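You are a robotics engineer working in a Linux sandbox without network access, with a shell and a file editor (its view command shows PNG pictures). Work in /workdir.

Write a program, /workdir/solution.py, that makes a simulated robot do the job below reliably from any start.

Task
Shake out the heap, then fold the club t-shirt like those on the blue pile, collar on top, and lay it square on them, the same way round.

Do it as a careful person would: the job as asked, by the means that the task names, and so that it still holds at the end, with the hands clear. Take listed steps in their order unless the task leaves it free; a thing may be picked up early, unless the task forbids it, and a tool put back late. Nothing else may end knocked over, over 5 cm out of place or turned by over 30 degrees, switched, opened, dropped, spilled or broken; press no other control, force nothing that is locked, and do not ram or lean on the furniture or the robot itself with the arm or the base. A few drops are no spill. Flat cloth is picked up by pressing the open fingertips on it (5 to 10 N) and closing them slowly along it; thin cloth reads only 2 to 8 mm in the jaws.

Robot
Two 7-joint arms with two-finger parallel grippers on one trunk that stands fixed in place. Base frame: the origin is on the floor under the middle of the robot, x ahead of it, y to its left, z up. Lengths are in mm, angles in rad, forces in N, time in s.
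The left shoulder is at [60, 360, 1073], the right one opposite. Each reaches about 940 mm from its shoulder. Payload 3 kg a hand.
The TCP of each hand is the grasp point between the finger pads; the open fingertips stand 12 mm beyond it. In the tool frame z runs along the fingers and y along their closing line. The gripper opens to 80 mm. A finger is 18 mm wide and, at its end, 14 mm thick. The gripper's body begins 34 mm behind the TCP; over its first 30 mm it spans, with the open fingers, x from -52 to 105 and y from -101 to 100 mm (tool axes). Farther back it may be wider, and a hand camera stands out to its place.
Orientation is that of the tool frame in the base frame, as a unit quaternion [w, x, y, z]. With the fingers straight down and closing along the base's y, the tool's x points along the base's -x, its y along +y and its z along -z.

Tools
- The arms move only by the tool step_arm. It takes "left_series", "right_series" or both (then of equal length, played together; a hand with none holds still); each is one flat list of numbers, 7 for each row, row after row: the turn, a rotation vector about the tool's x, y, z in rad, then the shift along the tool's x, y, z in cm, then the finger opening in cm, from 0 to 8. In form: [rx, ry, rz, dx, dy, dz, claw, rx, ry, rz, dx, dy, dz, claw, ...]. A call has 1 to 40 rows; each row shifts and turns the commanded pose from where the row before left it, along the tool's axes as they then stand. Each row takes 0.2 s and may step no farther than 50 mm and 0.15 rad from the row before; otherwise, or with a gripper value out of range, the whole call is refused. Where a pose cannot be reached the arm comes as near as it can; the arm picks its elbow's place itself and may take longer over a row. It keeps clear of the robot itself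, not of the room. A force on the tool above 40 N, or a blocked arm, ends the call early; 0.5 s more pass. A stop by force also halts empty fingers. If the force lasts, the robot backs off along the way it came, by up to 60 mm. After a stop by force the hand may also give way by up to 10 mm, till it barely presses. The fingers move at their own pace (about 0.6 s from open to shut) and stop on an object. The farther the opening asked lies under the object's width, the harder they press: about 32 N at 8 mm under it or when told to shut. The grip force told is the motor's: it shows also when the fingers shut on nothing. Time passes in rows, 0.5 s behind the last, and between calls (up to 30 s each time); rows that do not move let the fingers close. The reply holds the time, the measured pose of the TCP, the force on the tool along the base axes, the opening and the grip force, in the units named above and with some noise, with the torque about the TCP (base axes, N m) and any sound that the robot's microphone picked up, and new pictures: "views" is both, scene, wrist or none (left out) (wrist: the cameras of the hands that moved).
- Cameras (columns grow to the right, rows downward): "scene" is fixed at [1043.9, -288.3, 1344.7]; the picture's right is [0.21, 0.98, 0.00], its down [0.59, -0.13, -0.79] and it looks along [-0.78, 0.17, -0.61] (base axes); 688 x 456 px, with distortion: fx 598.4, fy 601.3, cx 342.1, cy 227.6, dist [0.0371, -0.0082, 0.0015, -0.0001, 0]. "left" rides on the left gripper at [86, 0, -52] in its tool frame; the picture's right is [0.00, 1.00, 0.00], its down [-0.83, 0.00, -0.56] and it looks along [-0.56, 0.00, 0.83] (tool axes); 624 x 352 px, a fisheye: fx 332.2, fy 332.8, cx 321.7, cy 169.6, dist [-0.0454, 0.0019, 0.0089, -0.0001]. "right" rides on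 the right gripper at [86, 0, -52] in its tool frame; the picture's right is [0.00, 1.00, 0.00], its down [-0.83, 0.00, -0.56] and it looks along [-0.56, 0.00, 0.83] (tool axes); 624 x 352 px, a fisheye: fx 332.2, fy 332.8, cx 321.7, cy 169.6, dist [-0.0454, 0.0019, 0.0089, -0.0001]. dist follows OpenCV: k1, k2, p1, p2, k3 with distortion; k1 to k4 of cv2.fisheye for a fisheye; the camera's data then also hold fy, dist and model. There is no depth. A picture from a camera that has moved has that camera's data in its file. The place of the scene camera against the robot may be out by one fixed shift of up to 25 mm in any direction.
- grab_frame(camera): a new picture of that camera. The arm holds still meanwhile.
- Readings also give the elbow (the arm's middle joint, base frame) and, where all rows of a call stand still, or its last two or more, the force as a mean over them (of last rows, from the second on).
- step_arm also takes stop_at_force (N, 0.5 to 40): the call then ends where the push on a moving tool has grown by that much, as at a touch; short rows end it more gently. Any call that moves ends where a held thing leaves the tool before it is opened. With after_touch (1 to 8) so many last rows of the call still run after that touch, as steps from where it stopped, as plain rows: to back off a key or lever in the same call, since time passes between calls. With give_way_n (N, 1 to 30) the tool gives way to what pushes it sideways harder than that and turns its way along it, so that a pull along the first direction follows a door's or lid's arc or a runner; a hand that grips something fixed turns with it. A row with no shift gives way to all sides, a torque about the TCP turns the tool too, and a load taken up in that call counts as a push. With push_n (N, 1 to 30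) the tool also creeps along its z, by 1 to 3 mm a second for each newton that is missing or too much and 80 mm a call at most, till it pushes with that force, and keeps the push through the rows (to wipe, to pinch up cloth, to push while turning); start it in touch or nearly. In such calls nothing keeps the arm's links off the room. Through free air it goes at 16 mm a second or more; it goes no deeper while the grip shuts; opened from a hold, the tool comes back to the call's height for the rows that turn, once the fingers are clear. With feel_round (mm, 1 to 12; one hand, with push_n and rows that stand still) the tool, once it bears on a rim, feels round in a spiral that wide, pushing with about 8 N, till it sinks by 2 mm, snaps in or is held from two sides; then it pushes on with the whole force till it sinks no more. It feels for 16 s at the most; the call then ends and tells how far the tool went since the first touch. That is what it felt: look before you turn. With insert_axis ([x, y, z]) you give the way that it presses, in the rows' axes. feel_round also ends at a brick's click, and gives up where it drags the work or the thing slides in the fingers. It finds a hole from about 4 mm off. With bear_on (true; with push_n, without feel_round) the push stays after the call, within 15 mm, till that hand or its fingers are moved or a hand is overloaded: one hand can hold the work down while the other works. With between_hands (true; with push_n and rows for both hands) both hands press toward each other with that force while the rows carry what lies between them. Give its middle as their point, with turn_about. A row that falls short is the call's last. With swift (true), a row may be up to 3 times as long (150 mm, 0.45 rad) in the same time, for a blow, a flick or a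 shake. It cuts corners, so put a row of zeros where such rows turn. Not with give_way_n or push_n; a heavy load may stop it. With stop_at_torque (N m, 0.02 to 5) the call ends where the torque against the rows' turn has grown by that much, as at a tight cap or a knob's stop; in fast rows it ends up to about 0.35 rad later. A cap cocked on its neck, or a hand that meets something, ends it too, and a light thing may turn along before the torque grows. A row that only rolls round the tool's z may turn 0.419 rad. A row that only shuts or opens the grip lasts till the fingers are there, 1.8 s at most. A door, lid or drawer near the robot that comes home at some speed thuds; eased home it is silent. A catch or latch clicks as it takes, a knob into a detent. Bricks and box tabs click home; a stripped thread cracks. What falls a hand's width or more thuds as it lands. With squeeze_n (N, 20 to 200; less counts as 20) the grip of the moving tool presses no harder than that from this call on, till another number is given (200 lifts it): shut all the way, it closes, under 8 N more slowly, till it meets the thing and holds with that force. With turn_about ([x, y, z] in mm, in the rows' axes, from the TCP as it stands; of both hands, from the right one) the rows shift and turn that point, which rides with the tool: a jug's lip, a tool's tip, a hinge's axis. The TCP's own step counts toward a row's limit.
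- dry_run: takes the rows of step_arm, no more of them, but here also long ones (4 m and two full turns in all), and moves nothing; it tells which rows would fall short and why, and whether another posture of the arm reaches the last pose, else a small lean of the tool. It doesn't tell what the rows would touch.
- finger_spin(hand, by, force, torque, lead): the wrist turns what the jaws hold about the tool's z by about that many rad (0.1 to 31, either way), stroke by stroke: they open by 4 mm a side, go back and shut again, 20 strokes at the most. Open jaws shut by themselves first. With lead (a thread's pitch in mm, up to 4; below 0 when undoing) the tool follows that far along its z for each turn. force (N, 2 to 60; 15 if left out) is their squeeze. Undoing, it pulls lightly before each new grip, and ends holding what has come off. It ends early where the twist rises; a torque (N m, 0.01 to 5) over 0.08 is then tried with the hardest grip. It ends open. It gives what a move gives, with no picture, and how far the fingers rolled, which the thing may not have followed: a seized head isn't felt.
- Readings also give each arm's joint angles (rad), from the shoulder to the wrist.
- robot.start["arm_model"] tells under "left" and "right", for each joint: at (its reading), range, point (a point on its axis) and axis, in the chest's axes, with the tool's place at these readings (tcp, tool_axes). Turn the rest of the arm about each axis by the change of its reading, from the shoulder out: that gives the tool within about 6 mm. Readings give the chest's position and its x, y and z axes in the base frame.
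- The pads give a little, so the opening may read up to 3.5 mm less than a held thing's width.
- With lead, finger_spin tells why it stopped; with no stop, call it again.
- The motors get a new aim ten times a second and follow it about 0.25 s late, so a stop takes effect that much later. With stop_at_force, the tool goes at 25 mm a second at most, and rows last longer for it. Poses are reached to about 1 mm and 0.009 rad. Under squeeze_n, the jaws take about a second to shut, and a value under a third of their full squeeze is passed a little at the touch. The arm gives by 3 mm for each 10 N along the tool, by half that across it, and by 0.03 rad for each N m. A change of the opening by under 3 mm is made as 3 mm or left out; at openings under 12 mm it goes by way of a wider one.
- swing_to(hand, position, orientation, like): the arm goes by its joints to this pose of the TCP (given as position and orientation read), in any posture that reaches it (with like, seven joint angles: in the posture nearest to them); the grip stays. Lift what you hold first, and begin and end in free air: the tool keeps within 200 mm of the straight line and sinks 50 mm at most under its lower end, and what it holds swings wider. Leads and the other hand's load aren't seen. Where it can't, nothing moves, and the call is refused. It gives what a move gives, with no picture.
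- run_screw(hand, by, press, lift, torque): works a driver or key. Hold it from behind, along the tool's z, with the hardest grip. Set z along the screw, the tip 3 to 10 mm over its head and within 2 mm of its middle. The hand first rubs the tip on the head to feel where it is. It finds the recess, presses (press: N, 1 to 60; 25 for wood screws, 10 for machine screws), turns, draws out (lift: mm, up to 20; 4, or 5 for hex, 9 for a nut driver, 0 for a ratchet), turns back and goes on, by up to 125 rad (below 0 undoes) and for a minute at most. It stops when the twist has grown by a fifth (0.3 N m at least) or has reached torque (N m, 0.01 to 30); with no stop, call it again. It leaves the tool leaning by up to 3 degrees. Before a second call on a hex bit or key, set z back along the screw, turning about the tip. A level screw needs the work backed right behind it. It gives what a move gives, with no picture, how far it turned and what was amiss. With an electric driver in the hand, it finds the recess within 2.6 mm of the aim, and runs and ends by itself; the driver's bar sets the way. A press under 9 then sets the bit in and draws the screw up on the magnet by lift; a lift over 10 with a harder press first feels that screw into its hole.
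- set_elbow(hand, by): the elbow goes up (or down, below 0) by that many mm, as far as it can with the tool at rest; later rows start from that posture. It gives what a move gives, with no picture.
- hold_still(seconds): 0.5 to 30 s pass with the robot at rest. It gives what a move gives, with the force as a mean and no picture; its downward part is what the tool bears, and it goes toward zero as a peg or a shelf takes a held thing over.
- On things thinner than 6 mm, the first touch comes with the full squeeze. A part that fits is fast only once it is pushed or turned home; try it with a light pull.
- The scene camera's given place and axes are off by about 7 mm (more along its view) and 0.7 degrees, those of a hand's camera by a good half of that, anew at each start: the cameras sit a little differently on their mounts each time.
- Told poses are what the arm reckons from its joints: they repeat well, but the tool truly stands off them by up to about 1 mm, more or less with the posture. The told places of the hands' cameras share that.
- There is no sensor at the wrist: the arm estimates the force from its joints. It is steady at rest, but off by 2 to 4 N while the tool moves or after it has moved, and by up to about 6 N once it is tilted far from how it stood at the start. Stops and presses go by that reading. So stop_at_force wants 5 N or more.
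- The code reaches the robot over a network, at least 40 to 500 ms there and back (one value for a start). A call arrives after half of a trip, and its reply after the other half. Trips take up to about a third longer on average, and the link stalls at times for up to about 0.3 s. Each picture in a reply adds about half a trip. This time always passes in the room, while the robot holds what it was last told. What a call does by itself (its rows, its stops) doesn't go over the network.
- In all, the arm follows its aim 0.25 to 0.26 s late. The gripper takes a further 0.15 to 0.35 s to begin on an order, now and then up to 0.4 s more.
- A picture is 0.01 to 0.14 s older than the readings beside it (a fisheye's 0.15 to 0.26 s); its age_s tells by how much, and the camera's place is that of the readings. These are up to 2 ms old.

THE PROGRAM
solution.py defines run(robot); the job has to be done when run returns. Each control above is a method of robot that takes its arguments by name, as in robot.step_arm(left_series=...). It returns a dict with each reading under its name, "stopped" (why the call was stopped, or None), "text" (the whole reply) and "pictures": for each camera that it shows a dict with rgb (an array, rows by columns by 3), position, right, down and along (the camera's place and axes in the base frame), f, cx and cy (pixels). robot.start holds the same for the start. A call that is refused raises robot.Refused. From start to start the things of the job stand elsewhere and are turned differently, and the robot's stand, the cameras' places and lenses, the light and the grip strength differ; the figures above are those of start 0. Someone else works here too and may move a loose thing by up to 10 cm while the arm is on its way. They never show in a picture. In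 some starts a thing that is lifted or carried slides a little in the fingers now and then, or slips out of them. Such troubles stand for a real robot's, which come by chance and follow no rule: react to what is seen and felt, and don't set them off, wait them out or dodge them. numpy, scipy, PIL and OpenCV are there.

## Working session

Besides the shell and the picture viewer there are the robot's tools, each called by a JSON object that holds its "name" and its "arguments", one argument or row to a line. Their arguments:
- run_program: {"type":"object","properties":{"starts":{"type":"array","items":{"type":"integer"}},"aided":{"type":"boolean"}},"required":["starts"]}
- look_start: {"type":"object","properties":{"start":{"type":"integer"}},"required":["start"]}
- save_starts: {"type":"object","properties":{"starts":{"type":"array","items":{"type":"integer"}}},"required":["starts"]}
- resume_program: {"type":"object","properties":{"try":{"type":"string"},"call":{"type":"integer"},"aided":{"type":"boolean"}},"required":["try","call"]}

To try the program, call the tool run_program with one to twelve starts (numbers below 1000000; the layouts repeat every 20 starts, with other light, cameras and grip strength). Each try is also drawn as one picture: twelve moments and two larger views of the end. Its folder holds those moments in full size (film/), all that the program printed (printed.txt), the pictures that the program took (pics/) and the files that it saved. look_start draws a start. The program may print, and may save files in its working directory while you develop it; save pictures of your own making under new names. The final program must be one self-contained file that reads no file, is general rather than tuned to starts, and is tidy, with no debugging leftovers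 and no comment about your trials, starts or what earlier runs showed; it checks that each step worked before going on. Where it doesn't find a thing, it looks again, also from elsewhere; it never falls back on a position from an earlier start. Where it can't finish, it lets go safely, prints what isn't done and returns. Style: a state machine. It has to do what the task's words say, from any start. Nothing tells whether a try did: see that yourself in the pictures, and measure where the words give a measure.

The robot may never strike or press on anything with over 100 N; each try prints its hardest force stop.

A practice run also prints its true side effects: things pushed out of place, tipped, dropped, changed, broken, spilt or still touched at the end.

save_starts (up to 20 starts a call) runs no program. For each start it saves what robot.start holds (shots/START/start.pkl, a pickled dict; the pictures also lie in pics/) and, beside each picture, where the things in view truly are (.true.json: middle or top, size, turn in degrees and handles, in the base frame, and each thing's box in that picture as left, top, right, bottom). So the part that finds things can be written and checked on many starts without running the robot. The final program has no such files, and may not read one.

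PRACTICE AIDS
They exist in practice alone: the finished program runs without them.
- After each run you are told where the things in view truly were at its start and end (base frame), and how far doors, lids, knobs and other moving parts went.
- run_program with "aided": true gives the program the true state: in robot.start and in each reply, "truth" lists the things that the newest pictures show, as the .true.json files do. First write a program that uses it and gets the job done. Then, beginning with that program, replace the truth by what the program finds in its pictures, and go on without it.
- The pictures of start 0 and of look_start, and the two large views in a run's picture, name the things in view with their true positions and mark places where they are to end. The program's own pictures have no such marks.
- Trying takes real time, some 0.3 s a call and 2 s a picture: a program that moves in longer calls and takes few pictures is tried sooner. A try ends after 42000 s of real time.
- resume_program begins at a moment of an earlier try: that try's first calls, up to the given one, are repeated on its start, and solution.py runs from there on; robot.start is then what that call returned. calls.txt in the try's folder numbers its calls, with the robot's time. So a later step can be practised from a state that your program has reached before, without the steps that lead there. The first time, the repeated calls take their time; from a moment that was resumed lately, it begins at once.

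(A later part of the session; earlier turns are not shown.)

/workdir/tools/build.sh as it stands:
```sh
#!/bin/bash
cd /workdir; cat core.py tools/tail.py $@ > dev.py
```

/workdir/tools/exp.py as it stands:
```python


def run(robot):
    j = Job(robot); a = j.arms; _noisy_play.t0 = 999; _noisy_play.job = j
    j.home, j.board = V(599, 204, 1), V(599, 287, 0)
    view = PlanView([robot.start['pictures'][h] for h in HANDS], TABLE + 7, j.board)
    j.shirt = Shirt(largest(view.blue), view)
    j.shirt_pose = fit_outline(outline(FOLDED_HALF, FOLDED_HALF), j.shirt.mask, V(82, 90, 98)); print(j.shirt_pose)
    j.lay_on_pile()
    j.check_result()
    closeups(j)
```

```bash
cd /workdir; sed -n 1,520p core.py
```

```text
"""Shakes out a t-shirt, folds it like those on the pile and lays it on them.

The pile's board is slid aside to free the table. The shirt is hung from its lowest corners, then
shaken and laid out by pairs of corners until it lies open, crosswise and face up. Lifted on the
line of one side fold, it folds there by its own weight and is laid face down. The other side is
folded over. The strip is lifted by its shoulders and laid on the pile in two halves, collar on
top. The board is slid back.
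Lengths are in mm, angles in degrees.
"""
from collections import namedtuple
from itertools import product

import cv2
import numpy as np
from scipy.ndimage import map_coordinates
from scipy.optimize import least_squares
from scipy.spatial.transform import Rotation

HANDS = ('left', 'right')
SIDE = {'left': 1, 'right': -1}
OTHER = {'left': 'right', 'right': 'left'}
SHOULDER = {h: np.array([60., 360. * SIDE[h], 1073.]) for h in HANDS}
DOWN = np.diag([-1., 1., -1.])          # fingers straight down, closing along y
CAMERA = np.array([86., 0., -52.])      # a hand's camera in its tool frame
WRIST_NEAREST, WRIST_FARTHEST = 350, 690
WRIST_ROOM = 244                        # least distance between the two wrists
PINCH_REACH = 826
ELBOW_TURN = 0.3                        # third joint, in rad: elbows a little inward, off the shelves
ONE_CORNER = 5.6                        # a thicker hold has more than one corner in it
TIME_LIMIT = 1300                       # seconds

TABLE, BOARD_TOP, PILE_TOP = 740., 755., 796.
TABLE_NEAR, TABLE_RIGHT, TABLE_LEFT = 420., -520., 730.
BOARD_SIZE, FOLDED_SIZE = (300., 260.), (244., 215.)
BOARD_ASIDE = (575., 400., 0.)
LAMP_ZONE = (625., 470.)                # the fingers keep out of the table's far left part
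LAY_REACH = 805
LAY_Y = -110.                           # where the shirt is hung and trailed out
STRIP_Y = -160.                         # where it is folded
FOLD = 110.                             # from the shirt's middle line to a side fold
HEM_FOLD = FOLD - 12                    # the hem end is folded narrower, to lie hidden

# Half of the shirt's outline: (from the hem towards the collar, from the middle line).
HEM, ARMPIT, CUFF, SLEEVE, SEAM, NECK, NAPE = (np.array(p, float) for p in (
    (0, 168), (285, 170), (277, 206), (364, 263), (437, 152), (482, 56), (467, 0)))
CREST = 460.                            # how far up the shirt a side fold ends
OPEN_HALF = np.array([HEM, ARMPIT, CUFF, SLEEVE, SEAM, NECK, NAPE])
FOLDED_HALF = np.array([(0, HEM_FOLD), (CREST, FOLD), NECK, NAPE])
COLLAR = np.array([(465, 90), NECK, NAPE, NECK * (1, -1), (465, -90)])
OPEN_AREA = 184000.
EMBLEM = np.array([319., 0.])

# What is held together with a hem corner: the part, 1 if it is on the same side of the shirt, the
# span between the two, how far the shirt then hangs down, and costs of laying it away and back.
PARTNERS = (('sleeve', 1, 378, 480, (0, 35)), ('shoulder', 1, 400, 400, (55, 10)), ('hem', -1, 315, 460, (45, 200)))
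Hold = namedtuple('Hold', 'cost part away hem_hand span depth places')

CELL = 2.
GX, GY = np.meshgrid(np.arange(300, 1100, CELL), np.arange(-620, 820, CELL), indexing='ij')
GRID = np.stack([GX, GY], -1)
ON_TABLE = (GX > TABLE_NEAR - 25) & (GY > TABLE_RIGHT) & (GY < TABLE_LEFT)


class Lost(Exception):
    """A move went wrong, or the cloth is not in a hand that should hold it."""


class Stuck(Exception):
    """The job cannot go on."""


# ---------------------------------------------------------------- geometry

def V(*values):
    return np.array(values, float)


def norm(v):
    return np.linalg.norm(v, axis=-1)


def unit(v):
    return np.asarray(v, float) / (norm(v) + 1e-9)


def at(p, z):
    return V(p[0], p[1], z)


def heading(v):
    return np.degrees(np.arctan2(v[1], v[0]))


def towards(angle):
    return V(np.cos(np.radians(angle)), np.sin(np.radians(angle)))


def wrap(angle, middle=0., period=360.):
    return (angle - middle + period / 2) % period - period / 2 + middle


def turn(axis, angle):
    return cv2.Rodrigues(V(*axis) * np.radians(angle))[0]


def rotvec(R):
    return Rotation.from_matrix(R).as_rotvec()


def turned(angle, vectors):
    return np.asarray(vectors, float) @ turn([0, 0, 1], angle)[:2, :2].T


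def to_table(pose, points):
    """Points given in the frame of pose = (x, y, heading), as places on the table."""
    return pose[:2] + turned(pose[2], points)


def to_local(pose, points):
    return turned(-pose[2], points - pose[:2])


def rectangle(size):
    return np.array([(1, 1), (-1, 1), (-1, -1), (1, -1)]) * V(*size) / 2


def within(errors, limits):
    return all(np.abs(errors) < limits)


def outline(left, right):
    return np.vstack([left, right[-2::-1] * [1, -1]])


# ---------------------------------------------------------------- arms

def tool(yaw, pitch=0.):
    """Fingers down, turned by yaw; with pitch above 0 they lean away from the camera's side."""
    return turn([0, 0, 1], yaw) @ turn([0, -1, 0], pitch) @ DOWN


def tipped(R, way, angle):
    """The tool R with its fingers leaning farther along a level way."""
    return turn([way[1], -way[0], 0], angle) @ R


def wrist(p, R):
    return p - 207 * R[:, 2]


def radial(hand, p):
    return unit(p[:2] - SHOULDER[hand][:2])


def stretch(hand, p):
    return norm(p[:2] - SHOULDER[hand][:2])


def overreach(hand, p, R):
    """How far the arm falls short of the pose."""
    arm = wrist(p, R) - SHOULDER[hand]
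    along = arm @ R[:, 2]
    return np.hypot(along, norm(arm - along * R[:, 2]) - 88) - WRIST_FARTHEST


def lean(hand, p, R):
    """The tool R, leaning to or from the shoulder no more than the arm's reach demands."""
    for _ in range(45):
        outward = tipped(R, radial(hand, p), 2)
        if overreach(hand, p, R) > max(overreach(hand, p, outward) + 1, 0):
            R = outward
        elif norm(wrist(p, R) - SHOULDER[hand]) < WRIST_NEAREST:
            R = tipped(R, radial(hand, p), -2)
        else:
            break
    return R


def postures(places, yaws, tilt=np.eye(3)):
    """The tools for hands at places: upright or tilted, as far as their reach and each other allow.
    The hand that is nearer to its shoulder gives way, the more so where the other arm passes over it."""
    tools = {h: lean(h, p, tilt @ tool(yaws[h])) for h, p in places.items()}
    if len(places) == 2:
        inward = {h: unit((places[OTHER[h]] - places[h])[:2]) for h in HANDS}
        ahead = {h: inward[h] @ radial(h, places[h]) for h in HANDS}
        ease = {h: max(ahead[h], 0.01) for h in HANDS}
        room = WRIST_ROOM + 28 * min(*ahead.values(), 0) ** 4
        for _ in range(40):
            if norm(np.subtract(*(wrist(places[h], tools[h]) for h in HANDS))) > room:
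                break
            tools = {h: tipped(tools[h], inward[h], ease[h] / sum(ease.values())) for h in HANDS}
    return tools


def easy_yaw(hand, p):
    """The yaw from which the hand can turn about 150 degrees either way."""
    return heading(radial(hand, p)) - 46


class Arms:
    """Collects rows for both hands and plays them with step_arm."""

    def __init__(self, robot):
        self.robot, self.reply = robot, robot.start
        self.pose = {h: self.measured(h) for h in HANDS}
        self.yaw = {h: self.yaw_of(h) for h in HANDS}
        self.gap = {h: 80. for h in HANDS}
        self.rows = {h: [] for h in HANDS}

    def measured(self, hand):
        w, x, y, z = self.reply[hand + '_orientation']
        return V(*self.reply[hand + '_position']), Rotation.from_quat([x, y, z, w]).as_matrix()

    def yaw_of(self, hand):
        p, R = self.pose[hand]
        return wrap(heading(R[:, 1]) - 90, easy_yaw(hand, p))

    def pos(self, hand):
        return self.pose[hand][0].copy()

    def span(self):
        return self.pos('left') - self.pos('right')

    def thickness(self, hand):
        return self.reply[hand + '_finger_gap']

    def holds(self, hand):
        return self.gap[hand] == 0 and 0.9 < self.thickness(hand) < 32

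    def row(self, hand, p, R):
        p0, R0 = self.pose[hand]
        self.rows[hand].append([*rotvec(R0.T @ R), *(R0.T @ (p - p0) / 10), self.gap[hand] / 10])
        self.pose[hand] = p, R

    def wait(self, hands, rows=0):
        """The hands stand still until all collected rows have run, and for some rows more."""
        end = max(map(len, self.rows.values())) + rows
        for h in hands:
            while len(self.rows[h]) < end:
                self.row(h, *self.pose[h])

    def grip(self, hands, gap):
        self.wait(hands)
        self.gap.update({h: gap for h in hands})
        self.wait(hands, 1)

    def lines(self, goals, yaws, tools):
        """For each hand, seven poses on the straight way to its goal."""
        shares = np.linspace(0, 1, 7)
        places = {h: np.linspace(self.pos(h), V(*goal), 7) for h, goal in goals.items()}
        leans = [postures({h: places[h][k] for h in goals},
                          {h: self.yaw[h] + share * (yaws[h] - self.yaw[h]) for h in goals})
                 for k, share in enumerate(shares)]
        lines = {}
        for h in goals:
            first = rotvec(self.pose[h][1] @ leans[0][h].T)
            last = rotvec(tools[h] @ leans[-1][h].T) if h in tools else np.zeros(3)
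            extra = Rotation.from_rotvec(np.linspace(first, last, 7))
            lines[h] = places[h], extra * Rotation.from_matrix([pair[h] for pair in leans])
        return lines

    def move(self, goals, yaws=(), tools=(), step=49., rows=1):
        """Straight moves of the hands in goals, which start and arrive together."""
        self.wait(goals)
        yaws = {**self.yaw, **dict(yaws)}
        lines = self.lines(goals, yaws, tools)
        turns = {h: (Rs[:-1].inv() * Rs[1:]).as_rotvec() for h, (_, Rs) in lines.items()}
        costs = [np.maximum(norm(np.diff(lines[h][0], axis=0)) / step, norm(turns[h]) / 0.145) for h in goals]
        total = np.r_[0, np.cumsum(np.max(costs, axis=0) + 1e-9)]
        rows = max(rows, int(np.ceil(total[-1] - 1e-6)))
        for s in np.interp(np.linspace(0, total[-1], rows + 1)[1:], total, np.arange(7)):
            k = min(int(s), 5)
            for h, (places, Rs) in lines.items():
                R = Rs[k] * Rotation.from_rotvec(turns[h][k] * (s - k))
                self.row(h, places[k] + (places[k + 1] - places[k]) * (s - k), R.as_matrix())
        self.yaw = yaws

    def to(self, hand, p, yaw=None, R=None, **options):
        self.move({hand: p}, {} if yaw is None else {hand: yaw}, {} if R is None else {hand: R}, **options)

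    def shift(self, hands, by, **options):
        self.move({h: self.pos(h) + by for h in hands}, tools={h: self.pose[h][1] for h in hands}, **options)

    def travel(self, goals, yaws, tools):
        """Moves empty hands. Where they start or end close together, they pass side by side."""
        for places, turned in (({h: self.pos(h) for h in goals}, self.yaw), (goals, yaws)):
            if len(goals) == 2 and norm(places['left'] - places['right']) < 255:
                apart = 260 - (places['left'] - places['right'])[1]
                self.move({h: p + (0, SIDE[h] * apart / 2, 70) for h, p in places.items()}, turned)
        self.move(goals, yaws, tools)

    def swing(self, hand, p, R, joints):
        x, y, z, w = Rotation.from_matrix(R).as_quat()
        try:
            self.reply = self.robot.swing_to(hand=hand, position=p.tolist(), orientation=[w, x, y, z], like=[*joints])
        except self.robot.Refused:
            return
        self.pose[hand] = self.measured(hand)
        self.yaw[hand] = self.yaw_of(hand)

    def tuck(self, hand, slack):
        """Brings back the elbow, which creeps sideways as the hand turns and leans."""
        joints = V(*self.reply[hand + '_joint angles'])
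        creep = joints[2] - ELBOW_TURN
        if abs(creep) > slack:
            self.swing(hand, *self.pose[hand], joints + creep * V(1, 0, -1, 0, 0, 0, 0))

    def unwind(self, hand, p, R):
        """Puts right the posture of an arm raised to p, whose wrist may have turned over.
        Tells whether the hand was at p before."""
        there = norm(self.measured(hand)[0] - p) < 25
        if there and abs(self.reply[hand + '_joint angles'][4]) < 1.8:
            self.tuck(hand, 0.23)
        else:
            azimuth = np.radians(-SIDE[hand] * heading(radial(hand, p)))
            self.swing(hand, p, R, (azimuth - ELBOW_TURN, 0., ELBOW_TURN, 1.7, 0., 1.65, azimuth))
        return there

    def play(self, views=None, **options):
        """Sends the collected rows; tells whether they all ran as planned."""
        moved = [h for h in HANDS if self.rows[h]]
        self.wait(moved)
        rows, self.rows = self.rows, {h: [] for h in HANDS}
        count, ran = max(map(len, rows.values())), True
        for i in range(0, count, 40):
            series = {h + '_series': np.ravel(rows[h][i:i + 40]).tolist() for h in moved}
            if views and i + 40 >= count:
                series['views'] = views
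            self.reply = self.robot.step_arm(**series, **options)
            if self.reply['stopped'] or 'meet the other arm' in self.reply['text']:
                ran = False
                break
        for h in moved:
            (p, R), (true_p, true_R) = self.pose[h], self.measured(h)
            off, askew = norm(true_p - p), norm(rotvec(true_R.T @ R)) > 0.015
            ran = ran and off < 60
            self.pose[h] = true_p if not ran or off > 6 else p, true_R if askew else R
            if askew:
                self.yaw[h] = self.yaw_of(h)
        return ran


# ---------------------------------------------------------------- vision

def project(camera, points):
    """Pixel coordinates of points in a hand's fisheye picture."""
    d = points - V(*camera['position'])
    x, y, z = (d @ V(*camera[axis]) for axis in ('right', 'down', 'along'))
    r = np.hypot(x, y) + 1e-9
    angle = np.arctan2(r, z)
    scale = angle * np.polyval([*camera['dist'][3::-1], 1], angle ** 2) / r
    u, v = camera['f'] * x * scale + camera['cx'], camera['fy'] * y * scale + camera['cy']
    return (np.where(angle < 1.25, c, -1e4).astype(np.float32) for c in (u, v))


class PlanView:
    """What the hand cameras show on a level plane at height z, as masks over GRID. If the
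    board's pose is given, what the pile on it hides is left out."""

    def __init__(self, cameras, z, board=None):
        views, votes = 0, 0
        for camera in cameras:
            u, v = project(camera, np.dstack([GX, GY, np.full_like(GX, z)]))
            rows, columns = camera['rgb'].shape[:2]
            aside = np.abs(u - camera['cx'])
            fingers = (v > 228) & (aside > 80) & (aside < 160 + 0.9 * (v - 228))
            seen = (u > 1) & (u < columns - 2) & (v > 1) & (v < rows - 2) & ~fingers & ON_TABLE
            if board is not None:
                foot, eye = to_table(board, rectangle(V(*FOLDED_SIZE) + 36)), V(*camera['position'])
                top = eye[:2] + (foot - eye[:2]) * (eye[2] - z) / (eye[2] - PILE_TOP)
                seen &= ~paint(cv2.convexHull(np.float32([*foot, *top]))[:, 0])
            picture = cv2.GaussianBlur(camera['rgb'], (0, 0), 0.7)
            r, g, b = cv2.split(cv2.remap(picture, u, v, cv2.INTER_LINEAR).astype(np.float32))
            blueness = (b - r) / (b + r + 12)
            blueness -= np.percentile(blueness[seen], 35) if seen.any() else 0
            votes = votes + seen * np.array([blueness > 0.40, blueness > 0.17, blueness < -0.06])
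            views = views + seen
        self.seen = views > 0
        self.blue, self.covered = (votes[:2] == views) & self.seen
        self.yellow = votes[2] > 0

    def emblem(self, board):
        """The middle of the emblem on top of the pile and how far it is turned, in the board's frame."""
        mask = morph(self.yellow & paint(to_table(board, rectangle(V(*FOLDED_SIZE) - 30))), cv2.MORPH_OPEN, 2)
        if area(mask) < 250:
            return None
        points = to_local(board, GRID[mask])
        wings = np.linalg.eigh(np.cov(points.T))[1][:, 1]
        return V(*points.mean(0), wrap(heading(wings) - 90, period=180))


def morph(mask, operation, size):
    return cv2.morphologyEx(mask.astype(np.uint8), operation, np.ones((size, size))) > 0


def largest(mask):
    """The largest connected part of a mask, with its holes filled."""
    mask = morph(morph(mask, cv2.MORPH_CLOSE, 3), cv2.MORPH_OPEN, 3).astype(np.uint8)
    contours = cv2.findContours(mask, cv2.RETR_EXTERNAL, cv2.CHAIN_APPROX_NONE)[0]
    return cv2.drawContours(np.zeros_like(mask), sorted(contours, key=cv2.contourArea)[-1:], -1, 1, -1) > 0


def paint(polygon):
    cells = (polygon - GRID[0, 0])[:, ::-1] / CELL
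    return cv2.fillPoly(np.zeros(GX.shape, np.uint8), [np.int32(np.round(cells))], 1) > 0


def area(mask):
    return mask.sum() * CELL ** 2


def along_edges(polygon, spacing=6.):
    return np.vstack([np.linspace(p, q, int(norm(q - p) / spacing) + 1, endpoint=False)
                      for p, q in zip(polygon, np.roll(polygon, -1, 0))])


def edge_distance(mask):
    """A function giving the distance of table places from the mask's edge, below 0 inside."""
    outside, inside = (cv2.distanceTransform(m.astype(np.uint8), cv2.DIST_L2, 5) for m in (~mask, mask))
    field = cv2.GaussianBlur(CELL * np.clip(outside - inside, -500, 500), (0, 0), 1).astype(float)
    return lambda p: map_coordinates(field, ((p - GRID[0, 0]) / CELL).T, order=1, mode='nearest')


def fit_outline(polygon, mask, headings):
    """The pose (x, y, heading) in which the polygon best matches the mask."""
    coarse, half, shrink = 4 * CELL, 48, 4
    small = cv2.resize(mask.astype(np.float32), None, fx=1 / shrink, fy=1 / shrink, interpolation=cv2.INTER_AREA)
    small, middle, best = np.pad(small, half), polygon.mean(0), (-np.inf, None)
    for angle in headings:
        corners = to_table(V(0, 0, angle), polygon - middle)
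        inside = np.zeros((2 * half + 1,) * 2, np.float32)
        cv2.fillPoly(inside, [np.int32(np.round(corners[:, ::-1] / coarse + half))], 1)
        weights = 2 * inside - cv2.dilate(inside, np.ones((11, 11)))
        _, score, _, (column, row) = cv2.minMaxLoc(cv2.matchTemplate(small, weights, cv2.TM_CCORR))
        if score > best[0]:
            place = GRID[0, 0] + coarse * V(row, column) + (coarse - CELL) / 2
            best = score, V(*to_table(V(*place, angle), -middle), angle)
    distance, points = edge_distance(mask), along_edges(polygon)
    points = points[to_table(best[1], points)[:, 0] > TABLE_NEAR]
    return least_squares(lambda pose: distance(to_table(pose, points)), best[1], loss='cauchy', f_scale=5.,
                         x_scale=[1, 1, 0.3], max_nfev=30).x


class Outline:
    """An outline as points along its edge, each with the way out of it."""

    def __init__(self, left, right):
        self.polygon = outline(left, right)
        points = along_edges(self.polygon)
        steps = np.roll(points, -1, 0) - points
        self.edge, self.outward = points + steps / 2, turned(90, steps / norm(steps)[:, None])


OPEN = Outline(OPEN_HALF, OPEN_HALF)


class Shirt:
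    """The shirt as it lies on the table, laid away from the robot (way 1) or towards it (-1)."""

    def __init__(self, mask, view, way=1):
        edge = np.searchsorted(GX[:, 0], TABLE_NEAR + 4)
        self.mask, self.points, self.way = mask, GRID[mask], way
        self.overhung = mask[np.maximum(np.arange(len(mask)), edge)]    # carried on past the table's edge
        self.distance = edge_distance(self.overhung)
        self.share = area(mask) / OPEN_AREA
        emblem = morph(mask, cv2.MORPH_ERODE, 9) & view.yellow
        self.face_up = area(emblem) > 250
        self.emblem = GRID[emblem].mean(0) if self.face_up else None

    def trust(self, angle):
        """What each edge point of the open outline counts. The edge that was held may be a fold."""
        return np.interp(self.way * turned(angle, OPEN.outward)[:, 0], (0.6, 0.9), (1, 0.25))

    def guesses(self):
        """Rough poses in which the open outline follows much of the edge and leaves out little."""
        coarse, half, middle, found = 3 * CELL, 54, V(220, 0), []
        small = cv2.resize(self.overhung.astype(np.float32), None, fx=1 / 3, fy=1 / 3, interpolation=cv2.INTER_AREA)
        small = np.pad(small, half, 'edge')
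        for angle in range(0, 360, 5):
            def cells(points):
                return np.int32(np.round(turned(angle, points - middle) / coarse + half))

            weights = np.zeros((2 * half + 1,) * 2, np.float32)
            cv2.fillPoly(weights, [cells(OPEN.polygon)[:, ::-1]], 0.1)
            for side in (1, -1):
                np.add.at(weights, tuple(cells(OPEN.edge - side * 8 * OPEN.outward).T), side * self.trust(angle))
            _, score, _, (column, row) = cv2.minMaxLoc(cv2.matchTemplate(small, weights, cv2.TM_CCORR))
            found.append((score, V(*GRID[0, 0] + coarse * V(row, column) + CELL - turned(angle, middle), angle)))
        peaks = [f for k, f in enumerate(found) if f[0] >= max(found[k - 1][0], found[(k + 1) % len(found)][0])]
        return [pose for _, pose in sorted(peaks, key=lambda f: -f[0])[:8]]

    def follows(self, pose, slack):
        """For each edge point of the open outline, whether the shirt's edge runs there (0 to 1)."""
        places, outward = to_table(pose, OPEN.edge), 6 * turned(pose[2], OPEN.outward)
        rise = self.distance(places + outward) - self.distance(places - outward)
        near = np.clip(1.6 - np.abs(self.distance(places)) / slack, 0, 1)
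        return near * np.clip((rise - 8.5) / 2, 0, 1) * (places[:, 0] > TABLE_NEAR)

    def locate(self):
        """The pose of the part that lies flat: the hem's middle and the way to the collar."""
        fits = []
        for pose in self.guesses():
            for slack in (14, 9):
                start, weights = pose, self.follows(pose, slack) * self.trust(pose[2])
                pose = least_squares(lambda p: np.r_[weights * self.distance(to_table(p, OPEN.edge)), 0.3 * (p - start)],
                                     start, loss='soft_l1', f_scale=3., max_nfev=10).x
            left_out = area(self.mask & ~paint(to_table(pose, OPEN.edge + 10 * OPEN.outward)))
            score = self.follows(pose, 9) @ self.trust(pose[2]) - left_out / 360
            if self.face_up:
                score += np.interp(norm(to_local(pose, self.emblem) - EMBLEM), (30, 90), (33, 0))
            fits.append((score, pose))
        return max(fits, key=lambda fit: fit[0])[1]

    def centred(self, pose):
        """The pose turned a little about the hem, so that its middle line runs between the neck's tips."""
        tips = [self.outermost(turned(pose[2], (1, 0.2 * side)), to_table(pose, NECK * (1, side))) for side in (1, -1)]
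        return pose + (0, 0, np.clip(heading(to_local(pose, np.mean(tips, 0))), -1.5, 1.5))

    def misfit(self, pose, points):
        """How far the edge is from points of the outline. Past the table's edge, cloth must hang."""
```

```bash
cd /workdir; sed -n 520,880p core.py
```

```text
        """How far the edge is from points of the outline. Past the table's edge, cloth must hang."""
        places = to_table(pose, points)
        distance = self.distance(places)
        return np.where(places[:, 0] > TABLE_NEAR + 15, np.abs(distance), distance).max(initial=0)

    def inside(self, p):
        """A place to pinch the edge at p, and the way into the cloth."""
        inward = unit(self.points[norm(self.points - p) < 45].mean(0) - p)
        return np.maximum(p + 20 * inward, (TABLE_NEAR + 22, -np.inf)), inward

    def outermost(self, direction, near=None):
        around = self.points
        if near is not None:
            distance = norm(around - near)
            around = around[distance < distance.min() + 50]
        depth = around @ unit(direction)
        return around[depth > depth.max() - 3].mean(0)

    def sharpest_corner(self, angles):
        corners = [self.inside(self.outermost(towards(angle))) for angle in angles]
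        return min(corners, key=lambda corner: (norm(self.points - corner[0]) < 55).sum())

    def part(self, pose, name, side):
        """Where to pinch a hem corner, a sleeve or a shoulder, and by how much that is in doubt."""
        point, outward = {'hem': (HEM, (-1, 1)), 'sleeve': (SLEEVE, (0.5, 1)), 'shoulder': (SEAM, None)}[name]
        point = point * (1, side)
        expected = to_table(pose, point)
        if outward:
            found = self.outermost(turned(pose[2], V(*outward) * (1, side)), expected)
        else:
            rim = self.points[self.distance(self.points) > -3]
            found = rim[np.argmin(norm(rim - expected))]
        clear = self.follows(pose, 16)[norm(OPEN.edge - point) < 50].mean()
        return self.inside(found)[0], 0.7 * norm(found - expected) + 25 * (1 - clear)

    def holds(self, pose):
        """All holds that the hands can take, with their cost on the way to a shirt that lies face up,
        hem to the right. Only hanging from the hem undoes a fold across the shirt."""
        parts = {(name, side): self.part(pose, name, side) for name, *_ in PARTNERS for side in (1, -1)}
        folded_across = self.misfit(pose, NAPE[None]) > 48
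        for (name, same, span, depth, costs), side, hand in product(PARTNERS, (1, -1), HANDS):
            (corner, doubt), (partner, more) = parts['hem', side], parts[name, side * same]
            places = {hand: corner, OTHER[hand]: partner}
            for away, cost in zip((True, False), costs if can_take(places) else ()):
                ends_face_down = self.face_up ^ (side * same == SIDE[hand]) ^ (not away)
                cost += doubt + more + abs(swing_of(places)) / 10
                if same == 1:
                    cost += 70 * folded_across + (85 if hand == 'left' else 35 * ends_face_down)
                yield Hold(cost, name, away, hand, span, depth, places)

    def end(self, pose, way, v):
        """How far along the shirt its edge lies at v, towards the hem (way -1) or the collar (1)."""
        local = to_local(pose, self.points)
        along = way * local[np.abs(local[:, 1] - v) < 8, 0]
        if not len(along):
            raise Lost('the shirt is not where it should be')
        return way * along.max()

    def side(self, pose, way, u):
        """How far from the shirt's middle line its edge lies at u, to the left (way 1) or the right (-1)."""
        return self.end(pose + (0, 0, 90), way, -u)

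    def side_line(self, pose, way):
        """The straight line along a folded side: its v at the hem and at the shoulder, and the most
        that the edge departs from it."""
        along = np.linspace(45, 410, 15)
        edge = [self.side(pose, way, u) for u in along]
        line = np.polyfit(along, edge, 1)
        return np.polyval(line, (0, CREST)), np.abs(np.polyval(line, along) - edge).max()

    def first_fold(self, pose):
        """Where to pinch the hem and the shoulder: just outside the line of the far side's fold."""
        pose, hem, top = self.centred(pose), -HEM_FOLD - 2, -FOLD - 7
        return {'right': to_table(pose, (self.end(pose, -1, hem) + 14, hem)),
                'left': to_table(pose, (self.end(pose, 1, top) - 20, top))}

    def lies_open(self, pose):
        """Whether the shirt lies face up, hem to the right, with its hem, collar and far side flat."""
        if not self.face_up:
            return False
        parts = (np.linspace((45, -HEM[1]), (235, -HEM[1]), 8), np.linspace((0, 40 - HEM[1]), (0, 80), 8),
                 COLLAR, np.array([SEAM, (418, 180)]) * (1, -1))
        errors = [self.misfit(pose, part) for part in parts]
        errors += [norm(to_local(pose, self.emblem) - EMBLEM), wrap(pose[2] - 90)]
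        return within(errors, (22, 28, 20, 22, 45, 40)) and can_take(self.first_fold(pose))


def swing_of(places):
    """How far the hands at places must turn to stand across the robot's front."""
    return wrap(90 - heading(places['left'] - places['right']))


def can_take(places):
    return (all(stretch(h, places[h]) < PINCH_REACH for h in HANDS) and abs(swing_of(places)) < 115
            and norm(places['left'] - places['right']) > 190)


def passes_over(hand, places):
    """Whether this hand's arm, stretched to its place, would lie over the other hand."""
    back, aside = turned(-heading(radial(hand, places[hand])), places[hand] - places[OTHER[hand]])
    return stretch(hand, places[hand]) > 700 and back > 0 and abs(aside) < 130


# ---------------------------------------------------------------- sliding the pile

PUSHES = (90, -90, 0)       # ways of a push in the board's frame: to its left, its right, ahead


def slid(pose, way, length, swing):
    """The board's pose after a push along an arc that turns it by swing."""
    chord = length * np.sinc(swing / 360)
    course = np.radians(pose[2] + way + swing / 2)
    return np.array([pose[0] + chord * np.cos(course), pose[1] + chord * np.sin(course), pose[2] + swing])


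def off_centre(length, swing):
    """How far beside the edge's middle the fingers push, to turn the board by swing."""
    return -np.clip(16000 * np.radians(swing) / (length + 1e-9), -65, 65)


def next_push(pose, errors, least_y):
    """The first of at most two pushes that best cut down the board's errors, or None. The function
    errors(x, y, heading) gives each of them in units of what is good enough."""
    way, length, bend = (a.ravel() for a in np.meshgrid(PUSHES, np.arange(0, 451, 18.), np.linspace(-1, 1, 9)))
    swing = np.degrees(length * bend / 230)
    effort = 0.5 * (length > 0) + length / 600 + np.abs(swing) / 100

    def miss(poses):
        return sum(np.maximum(e - 0.4, 0) ** 2 + 0.3 * e for e in errors(*poses))

    if max(errors(*pose)) < 1:
        return None
    first = slid(pose, way, length, swing)
    second = slid(first[:, :, None], way, length, swing)
    allowed = (length > 0) & (first[0] > 530) & (first[0] < 720) & (first[1] > least_y) & (first[1] < 430)
    cost = np.where(allowed, effort + 0.02 * np.sqrt(miss(first)) + (effort + miss(second)).min(1), np.inf)
    k = np.argmin(cost)
    return (way[k], length[k], swing[k]) if cost[k] < miss(pose) + 0.3 else None


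def off_pose(goal, slack):
    return lambda *pose: [np.abs(pose[k] - goal[k]) / slack[k] for k in range(3)]


def off_placing(least_y):
    """Errors of a board whose pile is to lie left of least_y, and yet in the right hand's reach."""
    def errors(x, y, angle):
        cos, sin = np.cos(np.radians(angle)), np.sin(np.radians(angle))
        reach = np.hypot(x + 80 * cos + 95 * sin - SHOULDER['right'][0], y + 80 * sin - 95 * cos - SHOULDER['right'][1])
        edge = y - (FOLDED_SIZE[1] * cos + FOLDED_SIZE[0] * np.abs(sin)) / 2
        return np.maximum(reach - 805, 0) / 45, np.maximum(least_y + 16 - edge, 0) / 16, np.abs(angle) / 30

    return errors


# ---------------------------------------------------------------- the job

class Job:
    """Each state is a method that does one step, checks it and returns the next state."""

    def __init__(self, robot):
        self.arms = Arms(robot)
        self.home = self.board = None
        self.shirt = self.shirt_pose = None
        self.holder = self.tip = None
        self.misses = self.hangs = 0
        self.way = 1
        self.taken = []
        self.placed = False

    # ---- looking

    def look(self, targets):
        """Pictures of places on the table, one for each of the hands in targets."""
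        a, R = self.arms, tool(0, -11)
        a.gap.update({h: 80. for h in targets})
        goals = {h: V(x - 165, y, TABLE + 540) - R @ CAMERA for h, (x, y) in targets.items()}
        for _ in range(3):
            a.travel(goals, dict.fromkeys(targets, 0), dict.fromkeys(targets, R))
            a.wait(targets, 1)
            ran, pictures = a.play(views='wrist'), a.reply.get('pictures')
            if all([a.unwind(h, goals[h], R) for h in targets]) and ran:
                return [pictures[h] for h in targets]
        raise Stuck('the hands cannot be raised')

    def rest(self, hand):
        self.arms.to(hand, (400, 40 + 410 * SIDE[hand], 1120), 0)

    def see_pile(self):
        """Finds the board and the pile on it, looking from several places if need be. With the
        shirt on it, the pile hides the board's far edge."""
        guess = V(640, 150) if self.board is None else self.board[:2]
        face = rectangle(V(*BOARD_SIZE) - 8) + self.placed * np.outer((1, 0, 0, 1), (16, 0))
        for shift in ((0, 0), (0, 0), (0, 150), (0, -120), (80, 0), (0, 300)):
            target = np.clip(guess + shift, (580, 0), (800, 520))
            cameras = self.look({'left': target, 'right': (600, min(target[1] - 300, -190))})[:1]
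            view = PlanView(cameras, BOARD_TOP)
            board = fit_outline(face, view.covered, range(-90, 90, 10))
            edges = to_table(board, along_edges(face))
            if np.mean(np.abs(edge_distance(view.covered)(edges)) < (14 if self.placed else 9)) < 0.55:
                continue
            guess = board[:2]
            if norm(guess - target) > 110:
                continue
            emblem = view.emblem(board)
            if self.board is not None:
                board[2] = wrap(board[2], self.board[2], 180)
            elif emblem is not None and emblem[0] > 0:
                board[2] = wrap(board[2] + 180)
            self.board = board
            return cameras
        raise Stuck('the pile was not found')

    def see_shirt(self, targets=None, z=TABLE + 5):
        """Finds the shirt on the table, looking from several places if need be."""
        targets = targets or {'left': (630, 30), 'right': (630, -230)}
        for shift in ((0, 0), (70, -130), (-60, 130)):
            places = {h: V(*p) + shift * V(1, shift[1] * SIDE[h] > 0) for h, p in targets.items()}
            view = PlanView(self.look(places), z, self.board)
            mask = largest(view.blue)
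            if area(mask) > 6000:
                self.shirt = Shirt(mask, view, self.way)
                return self.shirt
        raise Stuck('the shirt was not found')

    # ---- sliding the pile

    def push(self, way, length, swing):
        """Pushes the board by its edge with the open fingers, as far along the arc as they reach.
        They come in low and slowly where the lamp is near. Tells whether nothing was in the way."""
        a, depth = self.arms, BOARD_SIZE[0 if way == 0 else 1] / 2
        over, shares = PILE_TOP + (65 if self.placed else 34), np.linspace(0, 1, int(length / 33) + 2)

        def fingers(nearer, share, back, z=BOARD_TOP + 2):
            pose = slid(self.board, way, length * share, swing * share) + (0, 0, way)
            yaw, pitch = (pose[2] - 2 * way, -38 if self.placed else -22) if way else (pose[2], 23)
            aside = np.clip(off_centre(length, swing) + nearer * way / 90, -85, 85)
            return at(to_table(pose, (-depth - 5 - back, aside)), z), yaw, tool(yaw, pitch)

        def reached(hand, nearer):
            return shares[np.cumprod([overreach(hand, *fingers(nearer, s, 9)[::2]) < 0 for s in shares]) > 0]

        x, y, _ = fingers(0, 0, 22)[0]
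        near_lamp = y > LAMP_ZONE[1]
        options = [(h, nearer + near_lamp * max(x - LAMP_ZONE[0], 0)) for nearer in (0, 20, 40, 60, 80)
                   for h in (('right',) if way == 0 and y < 280 else ('left',) if way == -90 else HANDS)]
        hand, nearer = max(options, key=lambda option: 33 * len(reached(*option)) - option[1])
        shares = reached(hand, nearer)
        if len(shares) < 2:
            return False
        self.rest(OTHER[hand])
        free = True
        if near_lamp:
            for z in (TABLE + 200, over):
                a.to(hand, *fingers(nearer, 0, -70, z))
            if a.play():
                a.to(hand, *fingers(nearer, 0, 22, over))
                free = a.play(stop_at_force=15)
        else:
            a.to(hand, *fingers(nearer, 0, 22, TABLE + 170))
        if free:
            for point in ((0, 22), *((share, 9) for share in shares), (shares[-1], 25), (shares[-1], 25, over)):
                a.to(hand, *fingers(nearer, *point))
            free = a.play()
        if free:
            self.board = slid(self.board, way, length * shares[-1], swing * shares[-1])
        a.shift([hand], (0, 0, max(over - a.pos(hand)[2], 0)))
        a.shift([hand], (-50, -50 * (a.pos(hand)[1] > LAMP_ZONE[1]), 40))
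        return free

    def slide_pile(self, errors, least_y):
        """Pushes the board until its errors are small, keeping its middle left of least_y."""
        blocked = 0
        for _ in range(6):
            push = next_push(self.board, errors, least_y)
            if push is None or blocked > 1:
                break
            blocked += not self.push(*push)
            self.see_pile()
        return errors(*self.board)

    # ---- handling cloth

    def carry(self, hands, **options):
        """Plays the rows and makes sure that the cloth is still held."""
        ran = self.arms.play(**options)
        if not all(self.arms.holds(h) for h in hands):
            raise Lost('the cloth is not in the fingers')
        if not ran and 'stop_at_force' not in options:
            raise Lost('a hand was stopped')
        return ran

    def pinch(self, places, yaws, floor=TABLE):
        """Presses the open fingertips on the cloth, shuts them and lifts a little."""
        a, opening = self.arms, 44.
        holding = {h: a.pos(h) for h in HANDS if a.holds(h) and h not in places}
        tools = postures({**holding, **{h: at(p, floor + 12) for h, p in places.items()}}, {**a.yaw, **yaws})
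        above = {h: at(p, floor + 60 + np.abs(tools[h][2]) @ (9, opening / 2 + 7, 12)) for h, p in places.items()}
        a.gap.update(dict.fromkeys(places, opening))
        if holding:
            a.move({**holding, **above}, yaws, tools)
        else:
            a.travel(above, yaws, tools)
        a.shift(places, (0, 0, -48))
        a.shift(places, (0, 0, -12), rows=2)
        a.grip(places, 0.)
        a.shift(places, (0, 0, 22))
        if not a.play():
            if any(a.pos(h)[2] > above[h][2] - 35 for h in places):
                raise Lost('a hand did not get to the cloth')
            a.grip(places, 0.)
            a.shift(places, (0, 0, 22))
        self.carry([*holding, *places])

    def pinch_along(self, places, line, swing=0.):
        """Pinches {hand: place} as pegs would along a line, so that the hands can then turn by
        swing. A hand that has to lean far closes across its lean instead."""
        yaws = {h: heading(radial(h, p)) if stretch(h, p) > 780 else
                wrap(heading(line), easy_yaw(h, p) + 5 - swing / 2, 180) for h, p in places.items()}
        self.pinch(places, yaws)

    def pinch_pair(self, places):
        """Pinches with both hands. A hand that is in the other arm's way goes first and steps aside."""
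        line, swing = places['left'] - places['right'], swing_of(places)
        for far, near in OTHER.items():
            if passes_over(far, places):
                self.rest(far)
                self.pinch_along({near: places[near]}, line, swing)
                length = 0.93 * norm(line)
                aside = SIDE[far] * np.degrees(np.arcsin(min(170 / length, 0.7)))
                self.arms.to(near, at(places[far] - length * turned(aside, radial(far, places[far])), TABLE + 80))
                places = {far: places[far]}
                break
        self.pinch_along(places, line, swing)

    def shake(self, hands):
        a = self.arms
        a.wait(hands)
        for h in hands:
            p, R = a.pose[h]
            for swing in (-1, -1.3, -0.3, 0.6, 0, -1, -1.3, -0.6, 0):
                a.row(h, p + V(70 * swing, 0, -25 * abs(swing)), R)
        self.carry(hands, swift=True)

    def let_go(self, hands):
        self.arms.grip(hands, 40.)
        self.arms.shift(hands, (0, 0, 90))

    def put_down(self, goals, way, pitch=20., stroke=22.):
        """Brings the held edge down to goals with the fingers pointing a little along way, lets
        go and strokes the edge flat that way."""
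        a, tilt, self.way = self.arms, tipped(np.eye(3), way, pitch), way[0]
        a.move(goals, tools=postures(goals, a.yaw, tilt), step=28)
        self.carry(HANDS)
        a.grip(HANDS, 32.)
        for rise in (6, 90):
            goals = {h: p + at(stroke * way, rise) for h, p in goals.items()}
            a.move(goals, tools=postures(goals, a.yaw, tilt), step=12 if rise < 10 else 49)
            stroke = 5

    def swing_pair(self, middle, course, span, step=49.):
```

```bash
cd /workdir; sed -n 880,1214p core.py
```

```text
    def swing_pair(self, middle, course, span, step=49.):
        """Carries both hands to either side of middle, the left one towards course, turning
        them with the cloth as far as the wrists allow. They rise mostly after they have turned."""
        a = self.arms
        line, yaws = a.span(), dict(a.yaw)
        start, swing = a.pos('right') + line / 2, wrap(course - heading(line))
        for share in np.linspace(0, 1, 2 + int(abs(swing) / 30))[1:]:
            half = at(towards(heading(line) + share * swing), 0) * (norm(line) + share * (span - norm(line))) / 2
            goals = {h: start + V(share, share, share ** 2) * (middle - start) + SIDE[h] * half for h in HANDS}
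            limits = {h: easy_yaw(h, goals[h]) + V(-130, 145) for h in HANDS}
            a.move(goals, {h: np.clip(yaws[h] + share * swing, *limits[h]) for h in HANDS}, step=step)

    def hang(self, x, y, span, depth):
        """Lifts the shirt across the robot's front, draws it out to span or until it is taut, and shakes it."""
        a = self.arms
        pinched = norm(a.span())
        self.swing_pair(V(x, y, TABLE + depth + 55), 90, max(pinched - 10, 215))
        self.carry(HANDS)
        a.tuck('right', 0.5)
        more = max(span, pinched + 10) - norm(a.span())
        a.move({h: a.pos(h) + (0, SIDE[h] * more / 2, 0) for h in HANDS}, step=3.5)
        if not self.carry(HANDS, stop_at_force=5):
            a.move({h: a.pos(h) - (0, SIDE[h] * 6, 0) for h in HANDS})
        self.shake(HANDS)

    def lay_away(self, depth, lagging=None):
        """Lowers the hanging shirt in front of the table and draws it up over the edge, away from
        the robot, which smooths it. The lagging hand stops a little short of the other."""
        a = self.arms
        y, lag = {h: a.pos(h)[1] for h in HANDS}, {h: 45 * (h == lagging) for h in HANDS}
        reach = {h: SHOULDER[h][0] + np.sqrt(LAY_REACH ** 2 - (y[h] - SHOULDER[h][1]) ** 2) for h in HANDS}
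        end = min(TABLE_NEAR + 20 + depth, *(reach[h] + lag[h] for h in HANDS))
        for height in (depth + 40, depth - 100):
            a.move({h: (350, y[h], TABLE + height) for h in HANDS})
        a.move({h: (end - lag[h] - 65, y[h], TABLE + 75) for h in HANDS}, step=42)
        self.put_down({h: V(end - lag[h], y[h], TABLE + 24) for h in HANDS}, V(1, 0))

    def lay_back(self, depth):
        """Trails the hanging shirt onto the table from far out, towards the robot."""
        a = self.arms
        for x, height in ((895, depth + 5), (535, 75)):
            a.move({h: (x, a.pos(h)[1], TABLE + height) for h in HANDS}, step=40)
        self.put_down({h: V(470, a.pos(h)[1], TABLE + 24) for h in HANDS}, V(-1, 0))

    def fold_over(self, ends, height):
        """Carries the held edge over in an arch and puts it down at {hand: place}."""
        a = self.arms
        ways = {h: ends[h] - a.pos(h)[:2] for h in HANDS}
        for left, rise in ((0.86, 0.15), (0.56, 0.39), (0.44, 0.39), (0.14, 0.15)):
            a.move({h: at(ends[h] - left * ways[h], TABLE + 22 + rise * norm(ways[h])) for h in HANDS}, step=32)
        self.put_down({h: at(ends[h], TABLE + height) for h in HANDS}, unit(sum(ways.values())), 0)

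    # ---- states

    def find_pile(self):
        self.see_pile()
        self.home = self.board.copy()
        return self.clear_table

    def clear_table(self):
        if self.slide_pile(off_pose(BOARD_ASIDE, (45, 28, 15)), self.home[1])[1] > 2:
            raise Stuck('the pile could not be slid aside')
        return self.spread if self.shirt else self.shake_out

    def shake_out(self):
        """The right hand takes the heap by its top, shakes it and trails it out."""
        a, points = self.arms, self.see_shirt().points
        middle = points[np.argmin(norm(points - points.mean(0)))]
        height = 13 if self.shirt.share > 0.3 else (92, 50, 13)[min(self.misses, 2)]
        a.gap['right'] = 50.
        a.move({'left': (400, 370, 1120), 'right': at(middle, TABLE + height + 75)})
        a.shift(['right'], (0, 0, -75), step=30)
        a.grip(['right'], 0.)
        a.shift(['right'], (0, 0, 40))
        a.play()
        if not a.holds('right'):
            self.misses += 1
            return self.shake_out
        a.shift(['right'], (0, 0, 100))
        a.to('right', (630, 60, TABLE + 500))
        self.carry(['right'])
        self.shake(['right'])
        a.to('right', (610, 160, TABLE + 400), step=35)
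        a.to('right', (610, -230, TABLE + 75), step=42)
        a.to('right', (610, -310, TABLE + 35), step=35)
        self.let_go(['right'])
        self.holder, self.tip = 'left', self.see_shirt().sharpest_corner(range(60, 121, 15))
        return self.take_tip

    def begin_again(self):
        """Chooses a corner to hang the shirt from."""
        self.tip = self.shirt.sharpest_corner(range(110, 251, 20))
        self.holder = min(HANDS, key=lambda h: stretch(h, self.tip[0]))
        return self.take_tip

    def take_tip(self):
        """One hand takes the shirt by a corner."""
        hand, (place, inward) = self.holder, self.tip
        if stretch(hand, place) > PINCH_REACH:
            return self.shake_out
        self.rest(OTHER[hand])
        self.pinch_along({hand: place}, inward)
        self.arms.shift([hand], (0, 0, 100))
        return self.trail_out

    def trail_out(self):
        """The hand hangs the shirt from that corner, shakes it and trails it out to its own side."""
        a, hand = self.arms, self.holder

        def go(x, aside, height, **options):
            a.to(hand, (x, aside * SIDE[hand] + LAY_Y, TABLE + height), **options)

        go(630, 0, 630, yaw=-60 if hand == 'left' else 10)
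        self.carry([hand])
        a.tuck(hand, 0.35)
        self.shake([hand])
        go(520, -160, 560, step=40)
        go(745, 215, 150, yaw=-75 if hand == 'left' else -15, step=42)
        go(800, 310, 90, step=35)
        self.carry([hand])
        return self.stretch_ends

    def stretch_ends(self):
        """The free hand takes the corner that hung lowest. If the two are the shirt's far ends,
        it is stretched between them and laid down; else it is hung from the new corner."""
        a, holder, free = self.arms, self.holder, OTHER[self.holder]
        shirt = self.see_shirt({free: (630, 70 * SIDE[free] + LAY_Y)})
        end = shirt.inside(shirt.outermost(V(-0.45, SIDE[free])))
        self.hangs += 1
        long = norm(end[0] - a.pos(holder)[:2]) > 475 - 30 * self.hangs
        if not long or a.thickness(holder) > ONE_CORNER + self.hangs - 1 or stretch(free, end[0]) > PINCH_REACH:
            a.shift([holder], (0, -SIDE[holder] * 25, -55))
            self.let_go([holder])
            self.holder, self.tip = free, end
            return self.take_tip
        self.pinch_along({free: end[0]}, end[1])
        self.hang(480, LAY_Y, 550, 335)
        self.lay_away(335)
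        self.hangs, self.taken = 0, []
        return self.spread

    def spread(self):
        """Shakes and lays out the shirt by its best pair of corners, until it lies open and face up.
        The first time it is drawn over the table's edge, if it can be."""
        shirt = self.see_shirt()
        self.shirt_pose = pose = shirt.locate()
        if shirt.lies_open(pose):
            return self.fold_first_side

        def cost(hold):
            return hold.cost + 10 * self.taken[-4:].count(hold.part) + 40 * (not self.taken and not hold.away)

        hold = min(shirt.holds(pose), key=cost, default=None)
        if not hold or hold.cost > 190 or shirt.share < (0.58 if len(self.taken) > 6 else 0.38):
            return self.begin_again
        self.taken.append(hold.part)
        self.pinch_pair(hold.places)
        if hold.away:
            self.hang(480, -55, hold.span, hold.depth)
            self.lay_away(hold.depth, hold.hem_hand if hold.part == 'sleeve' else None)
        else:
            self.hang(680, LAY_Y, hold.span, hold.depth)
            self.lay_back(hold.depth)
        return self.spread

    def fold_first_side(self):
        """Lifts the shirt on the line of a side fold, so that the side falls onto its back, and
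        lays it face down."""
        a = self.arms
        self.pinch_pair(self.shirt.first_fold(self.shirt_pose))
        self.swing_pair(V(740, STRIP_Y, TABLE + 420), 90, norm(a.span()) + 4)
        self.lay_back(350)
        return self.fold_other_side

    def fold_other_side(self):
        """Checks the first fold, then folds the far side over by its hem corner and its sleeve, making
        up for half of the first fold's error. Both are put down short by what pinch and bend take."""
        shirt = self.see_shirt()
        self.shirt_pose = pose = shirt.centred(shirt.locate())
        edge, crooked = shirt.side_line(pose, 1)
        parts = (np.linspace((25, -HEM[1]), (235, -HEM[1]), 8), np.linspace((0, 25 - HEM[1]), (0, 70), 8),
                 COLLAR, np.array([SEAM, (395, 215)]) * (1, -1))
        errors = [crooked, *(edge - (HEM_FOLD, FOLD)), *(shirt.misfit(pose, part) for part in parts)]
        sleeve = np.linspace(shirt.part(pose, 'sleeve', -1)[0], to_table(pose, (388, -195)), 12)
        places = {'right': shirt.part(pose, 'hem', -1)[0],
                  'left': next((p for p in sleeve if stretch('left', p) < 810), sleeve[-1])}
        if not within(errors, (14, 22, 20, 20, 28, 22, 26)) or shirt.face_up or not can_take(places):
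            return self.spread
        ends = {}
        for h, short in (('right', 50), ('left', 70)):
            u, v = to_local(pose, places[h])
            fold = np.interp(u, (0, CREST), (edge - 3 * V(HEM_FOLD, FOLD)) / 2)
            ends[h] = to_table(pose, (u, 2 * fold - v - short))
        self.pinch_along(places, towards(pose[2]))
        self.fold_over(ends, 32)
        return self.bring_pile

    def bring_pile(self):
        """Checks the folded strip, then slides the board to where both hands reach over the pile."""
        shirt, strip = self.see_shirt(z=TABLE + 7), outline(FOLDED_HALF, FOLDED_HALF)
        self.shirt_pose = pose = fit_outline(strip, shirt.mask, self.shirt_pose[2] + V(-8, 0, 8))
        beyond = edge_distance(paint(to_table(pose, strip)))(shirt.points).max()
        short = shirt.distance(to_table(pose, along_edges(strip))).max()
        if not within((beyond, short), (24, 34)):
            return self.spread
        self.see_pile()
        least_y = shirt.points[:, 1].max() + 72
        self.slide_pile(off_placing(least_y), least_y + FOLDED_SIZE[1] / 2)
        return self.lay_on_pile

    def lay_on_pile(self):
        """Lifts the strip by its shoulders and lays it on the pile: the lower half from the far
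        edge to the near one, the upper half back over it."""
        a, pose, pile, shirt = self.arms, self.shirt_pose, self.board, self.shirt
        across = {h: shirt.side(pose, -SIDE[h], 415) + SIDE[h] * 21 for h in HANDS}
        along = min(shirt.end(pose, 1, v) for v in across.values()) - 15
        self.pinch({h: to_table(pose, (along, across[h])) for h in HANDS}, dict.fromkeys(HANDS, pose[2] - 90))
        span, length = norm(a.span()) + 2, along - shirt.end(pose, -1, 0) - 8

        def over(u, height):
            return {h: at(to_table(pile, (u, SIDE[h] * span / 2)), PILE_TOP + height) for h in HANDS}

        a.shift(HANDS, at(-60 * towards(pose[2]), 120), step=35)
        self.swing_pair(at(to_table(pose, (300, 0)), TABLE + length + 70), heading(a.span()), span, step=40)
        self.carry(HANDS)
        self.swing_pair(at(to_table(pile, (20, 0)), PILE_TOP + length + 35), pile[2] + 90, span, step=35)
        self.placed = True
        self.carry(HANDS)
        for u, height in ((20, length + 6), (-200, length - 195)):
            a.move(over(u, height), step=25)
        self.carry(HANDS)
        for u, height in ((-105, 185), (-5, 110), (68, 36)):
            a.move(over(u, height), step=25)
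        self.carry(HANDS)
        a.grip(HANDS, 44.)
        for u, height in ((106, 52), (112, 130)):
            a.move(over(u, height), step=15)
        return self.check_result

    def check_result(self):
        """Checks that the shirt lies on the pile with its emblem in place and square, and nothing sticking out."""
        cameras = self.look({'left': self.board[:2], 'right': (600, -190)})[:1]
        blue = GRID[largest(PlanView(cameras, PILE_TOP + 12).blue)]
        emblem = PlanView(cameras, PILE_TOP + 32).emblem(self.board)
        if not len(blue) or emblem is None:
            return self.take_back
        sticks_out = np.abs(to_local(self.board, blue)).max(0) - V(*FOLDED_SIZE) / 2
        if not within((*np.maximum(sticks_out, 0), *(emblem - (-28, 0, 0))), (22, 22, 24, 24, 14)):
            return self.take_back
        return self.return_pile

    def take_back(self):
        """The right hand moves the shirt from the pile to the table, to be folded anew."""
        a = self.arms
        self.rest('left')
        for spot in ((-55, -35), (10, -70), (-85, 30)):
            place = to_table(self.board, spot)
            try:
                self.pinch({'right': place}, {'right': heading(radial('right', place))}, PILE_TOP + 5)
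            except Lost:
                self.let_go(['right'])
                continue
            a.to('right', at(place - 50, PILE_TOP + 460))
            a.to('right', (620, -40, TABLE + 500))
            a.to('right', (610, -310, TABLE + 50), step=40)
            self.carry(['right'])
            self.let_go(['right'])
            break
        self.placed, self.shirt = False, None
        self.see_pile()
        return self.clear_table

    def return_pile(self):
        if not within(self.slide_pile(off_pose(self.home, (22, 22, 12)), self.home[1] - 60), (1.6, 1.6, 2)):
            print('Not done: the pile is not back in its place')
        return None

    def free_hands(self):
        """Takes an empty hand out of the way of one that holds cloth. Returns the hands that hold."""
        a = self.arms
        held = [h for h in HANDS if a.holds(h)]
        if len(held) == 1:
            self.let_go([OTHER[held[0]]])
            self.rest(OTHER[held[0]])
            a.play()
        return held

    def lay_down(self, held):
        """Lays down what the hands still hold, well on the table, and lets go."""
        a = self.arms
        if held:
            x, y, z = middle = np.mean([a.pos(h) for h in held], 0)
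            offsets = {h: a.pos(h) - middle for h in held}
            path = [(max(x, 490), y, z)]
            if self.placed:
                path, z, self.placed = [(x - 40, y - 20, PILE_TOP + 460)], PILE_TOP + 460, False
            if z > TABLE + 120:
                path += [(630, LAY_Y, z), (530, LAY_Y, TABLE + 60)]
            for goal in path:
                a.move({h: goal + offsets[h] for h in held}, step=35)
            a.play()
        self.let_go(HANDS)
        a.play()

    def recover(self):
        """Goes on with a shirt that hangs from one of two hands, or else begins again from how it lies."""
        a = self.arms
        both_shut, held = not any(a.gap.values()), self.free_hands()
        if both_shut and len(held) == 1 and a.pos(held[0])[2] > TABLE + 120 and self.board[1] > BOARD_ASIDE[1] - 56:
            self.holder = held[0]
            return self.trail_out
        self.lay_down(held)
        return self.check_result if self.placed else self.clear_table

    def give_up(self):
        self.lay_down(self.free_hands())
        return self.return_pile if self.home is not None else None

    def run(self, state=None):
        state, stuck = state or self.find_pile, False
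        while state:
            try:
                if self.arms.reply['t'] > TIME_LIMIT and not stuck and state != self.return_pile:
                    raise Stuck('the shirt could not be folded in time')
                state = state()
            except Lost as trouble:
                print('Trying again:', trouble)
                state = self.recover
            except Stuck as trouble:
                print('Not done:', trouble)
                state, stuck = None if stuck else self.give_up, True


def run(robot):
    Job(robot).run()
```

```bash
cd /workdir; tools/build.sh tools/exp.py; cp dev.py solution.py
```

```text
(no output)
```

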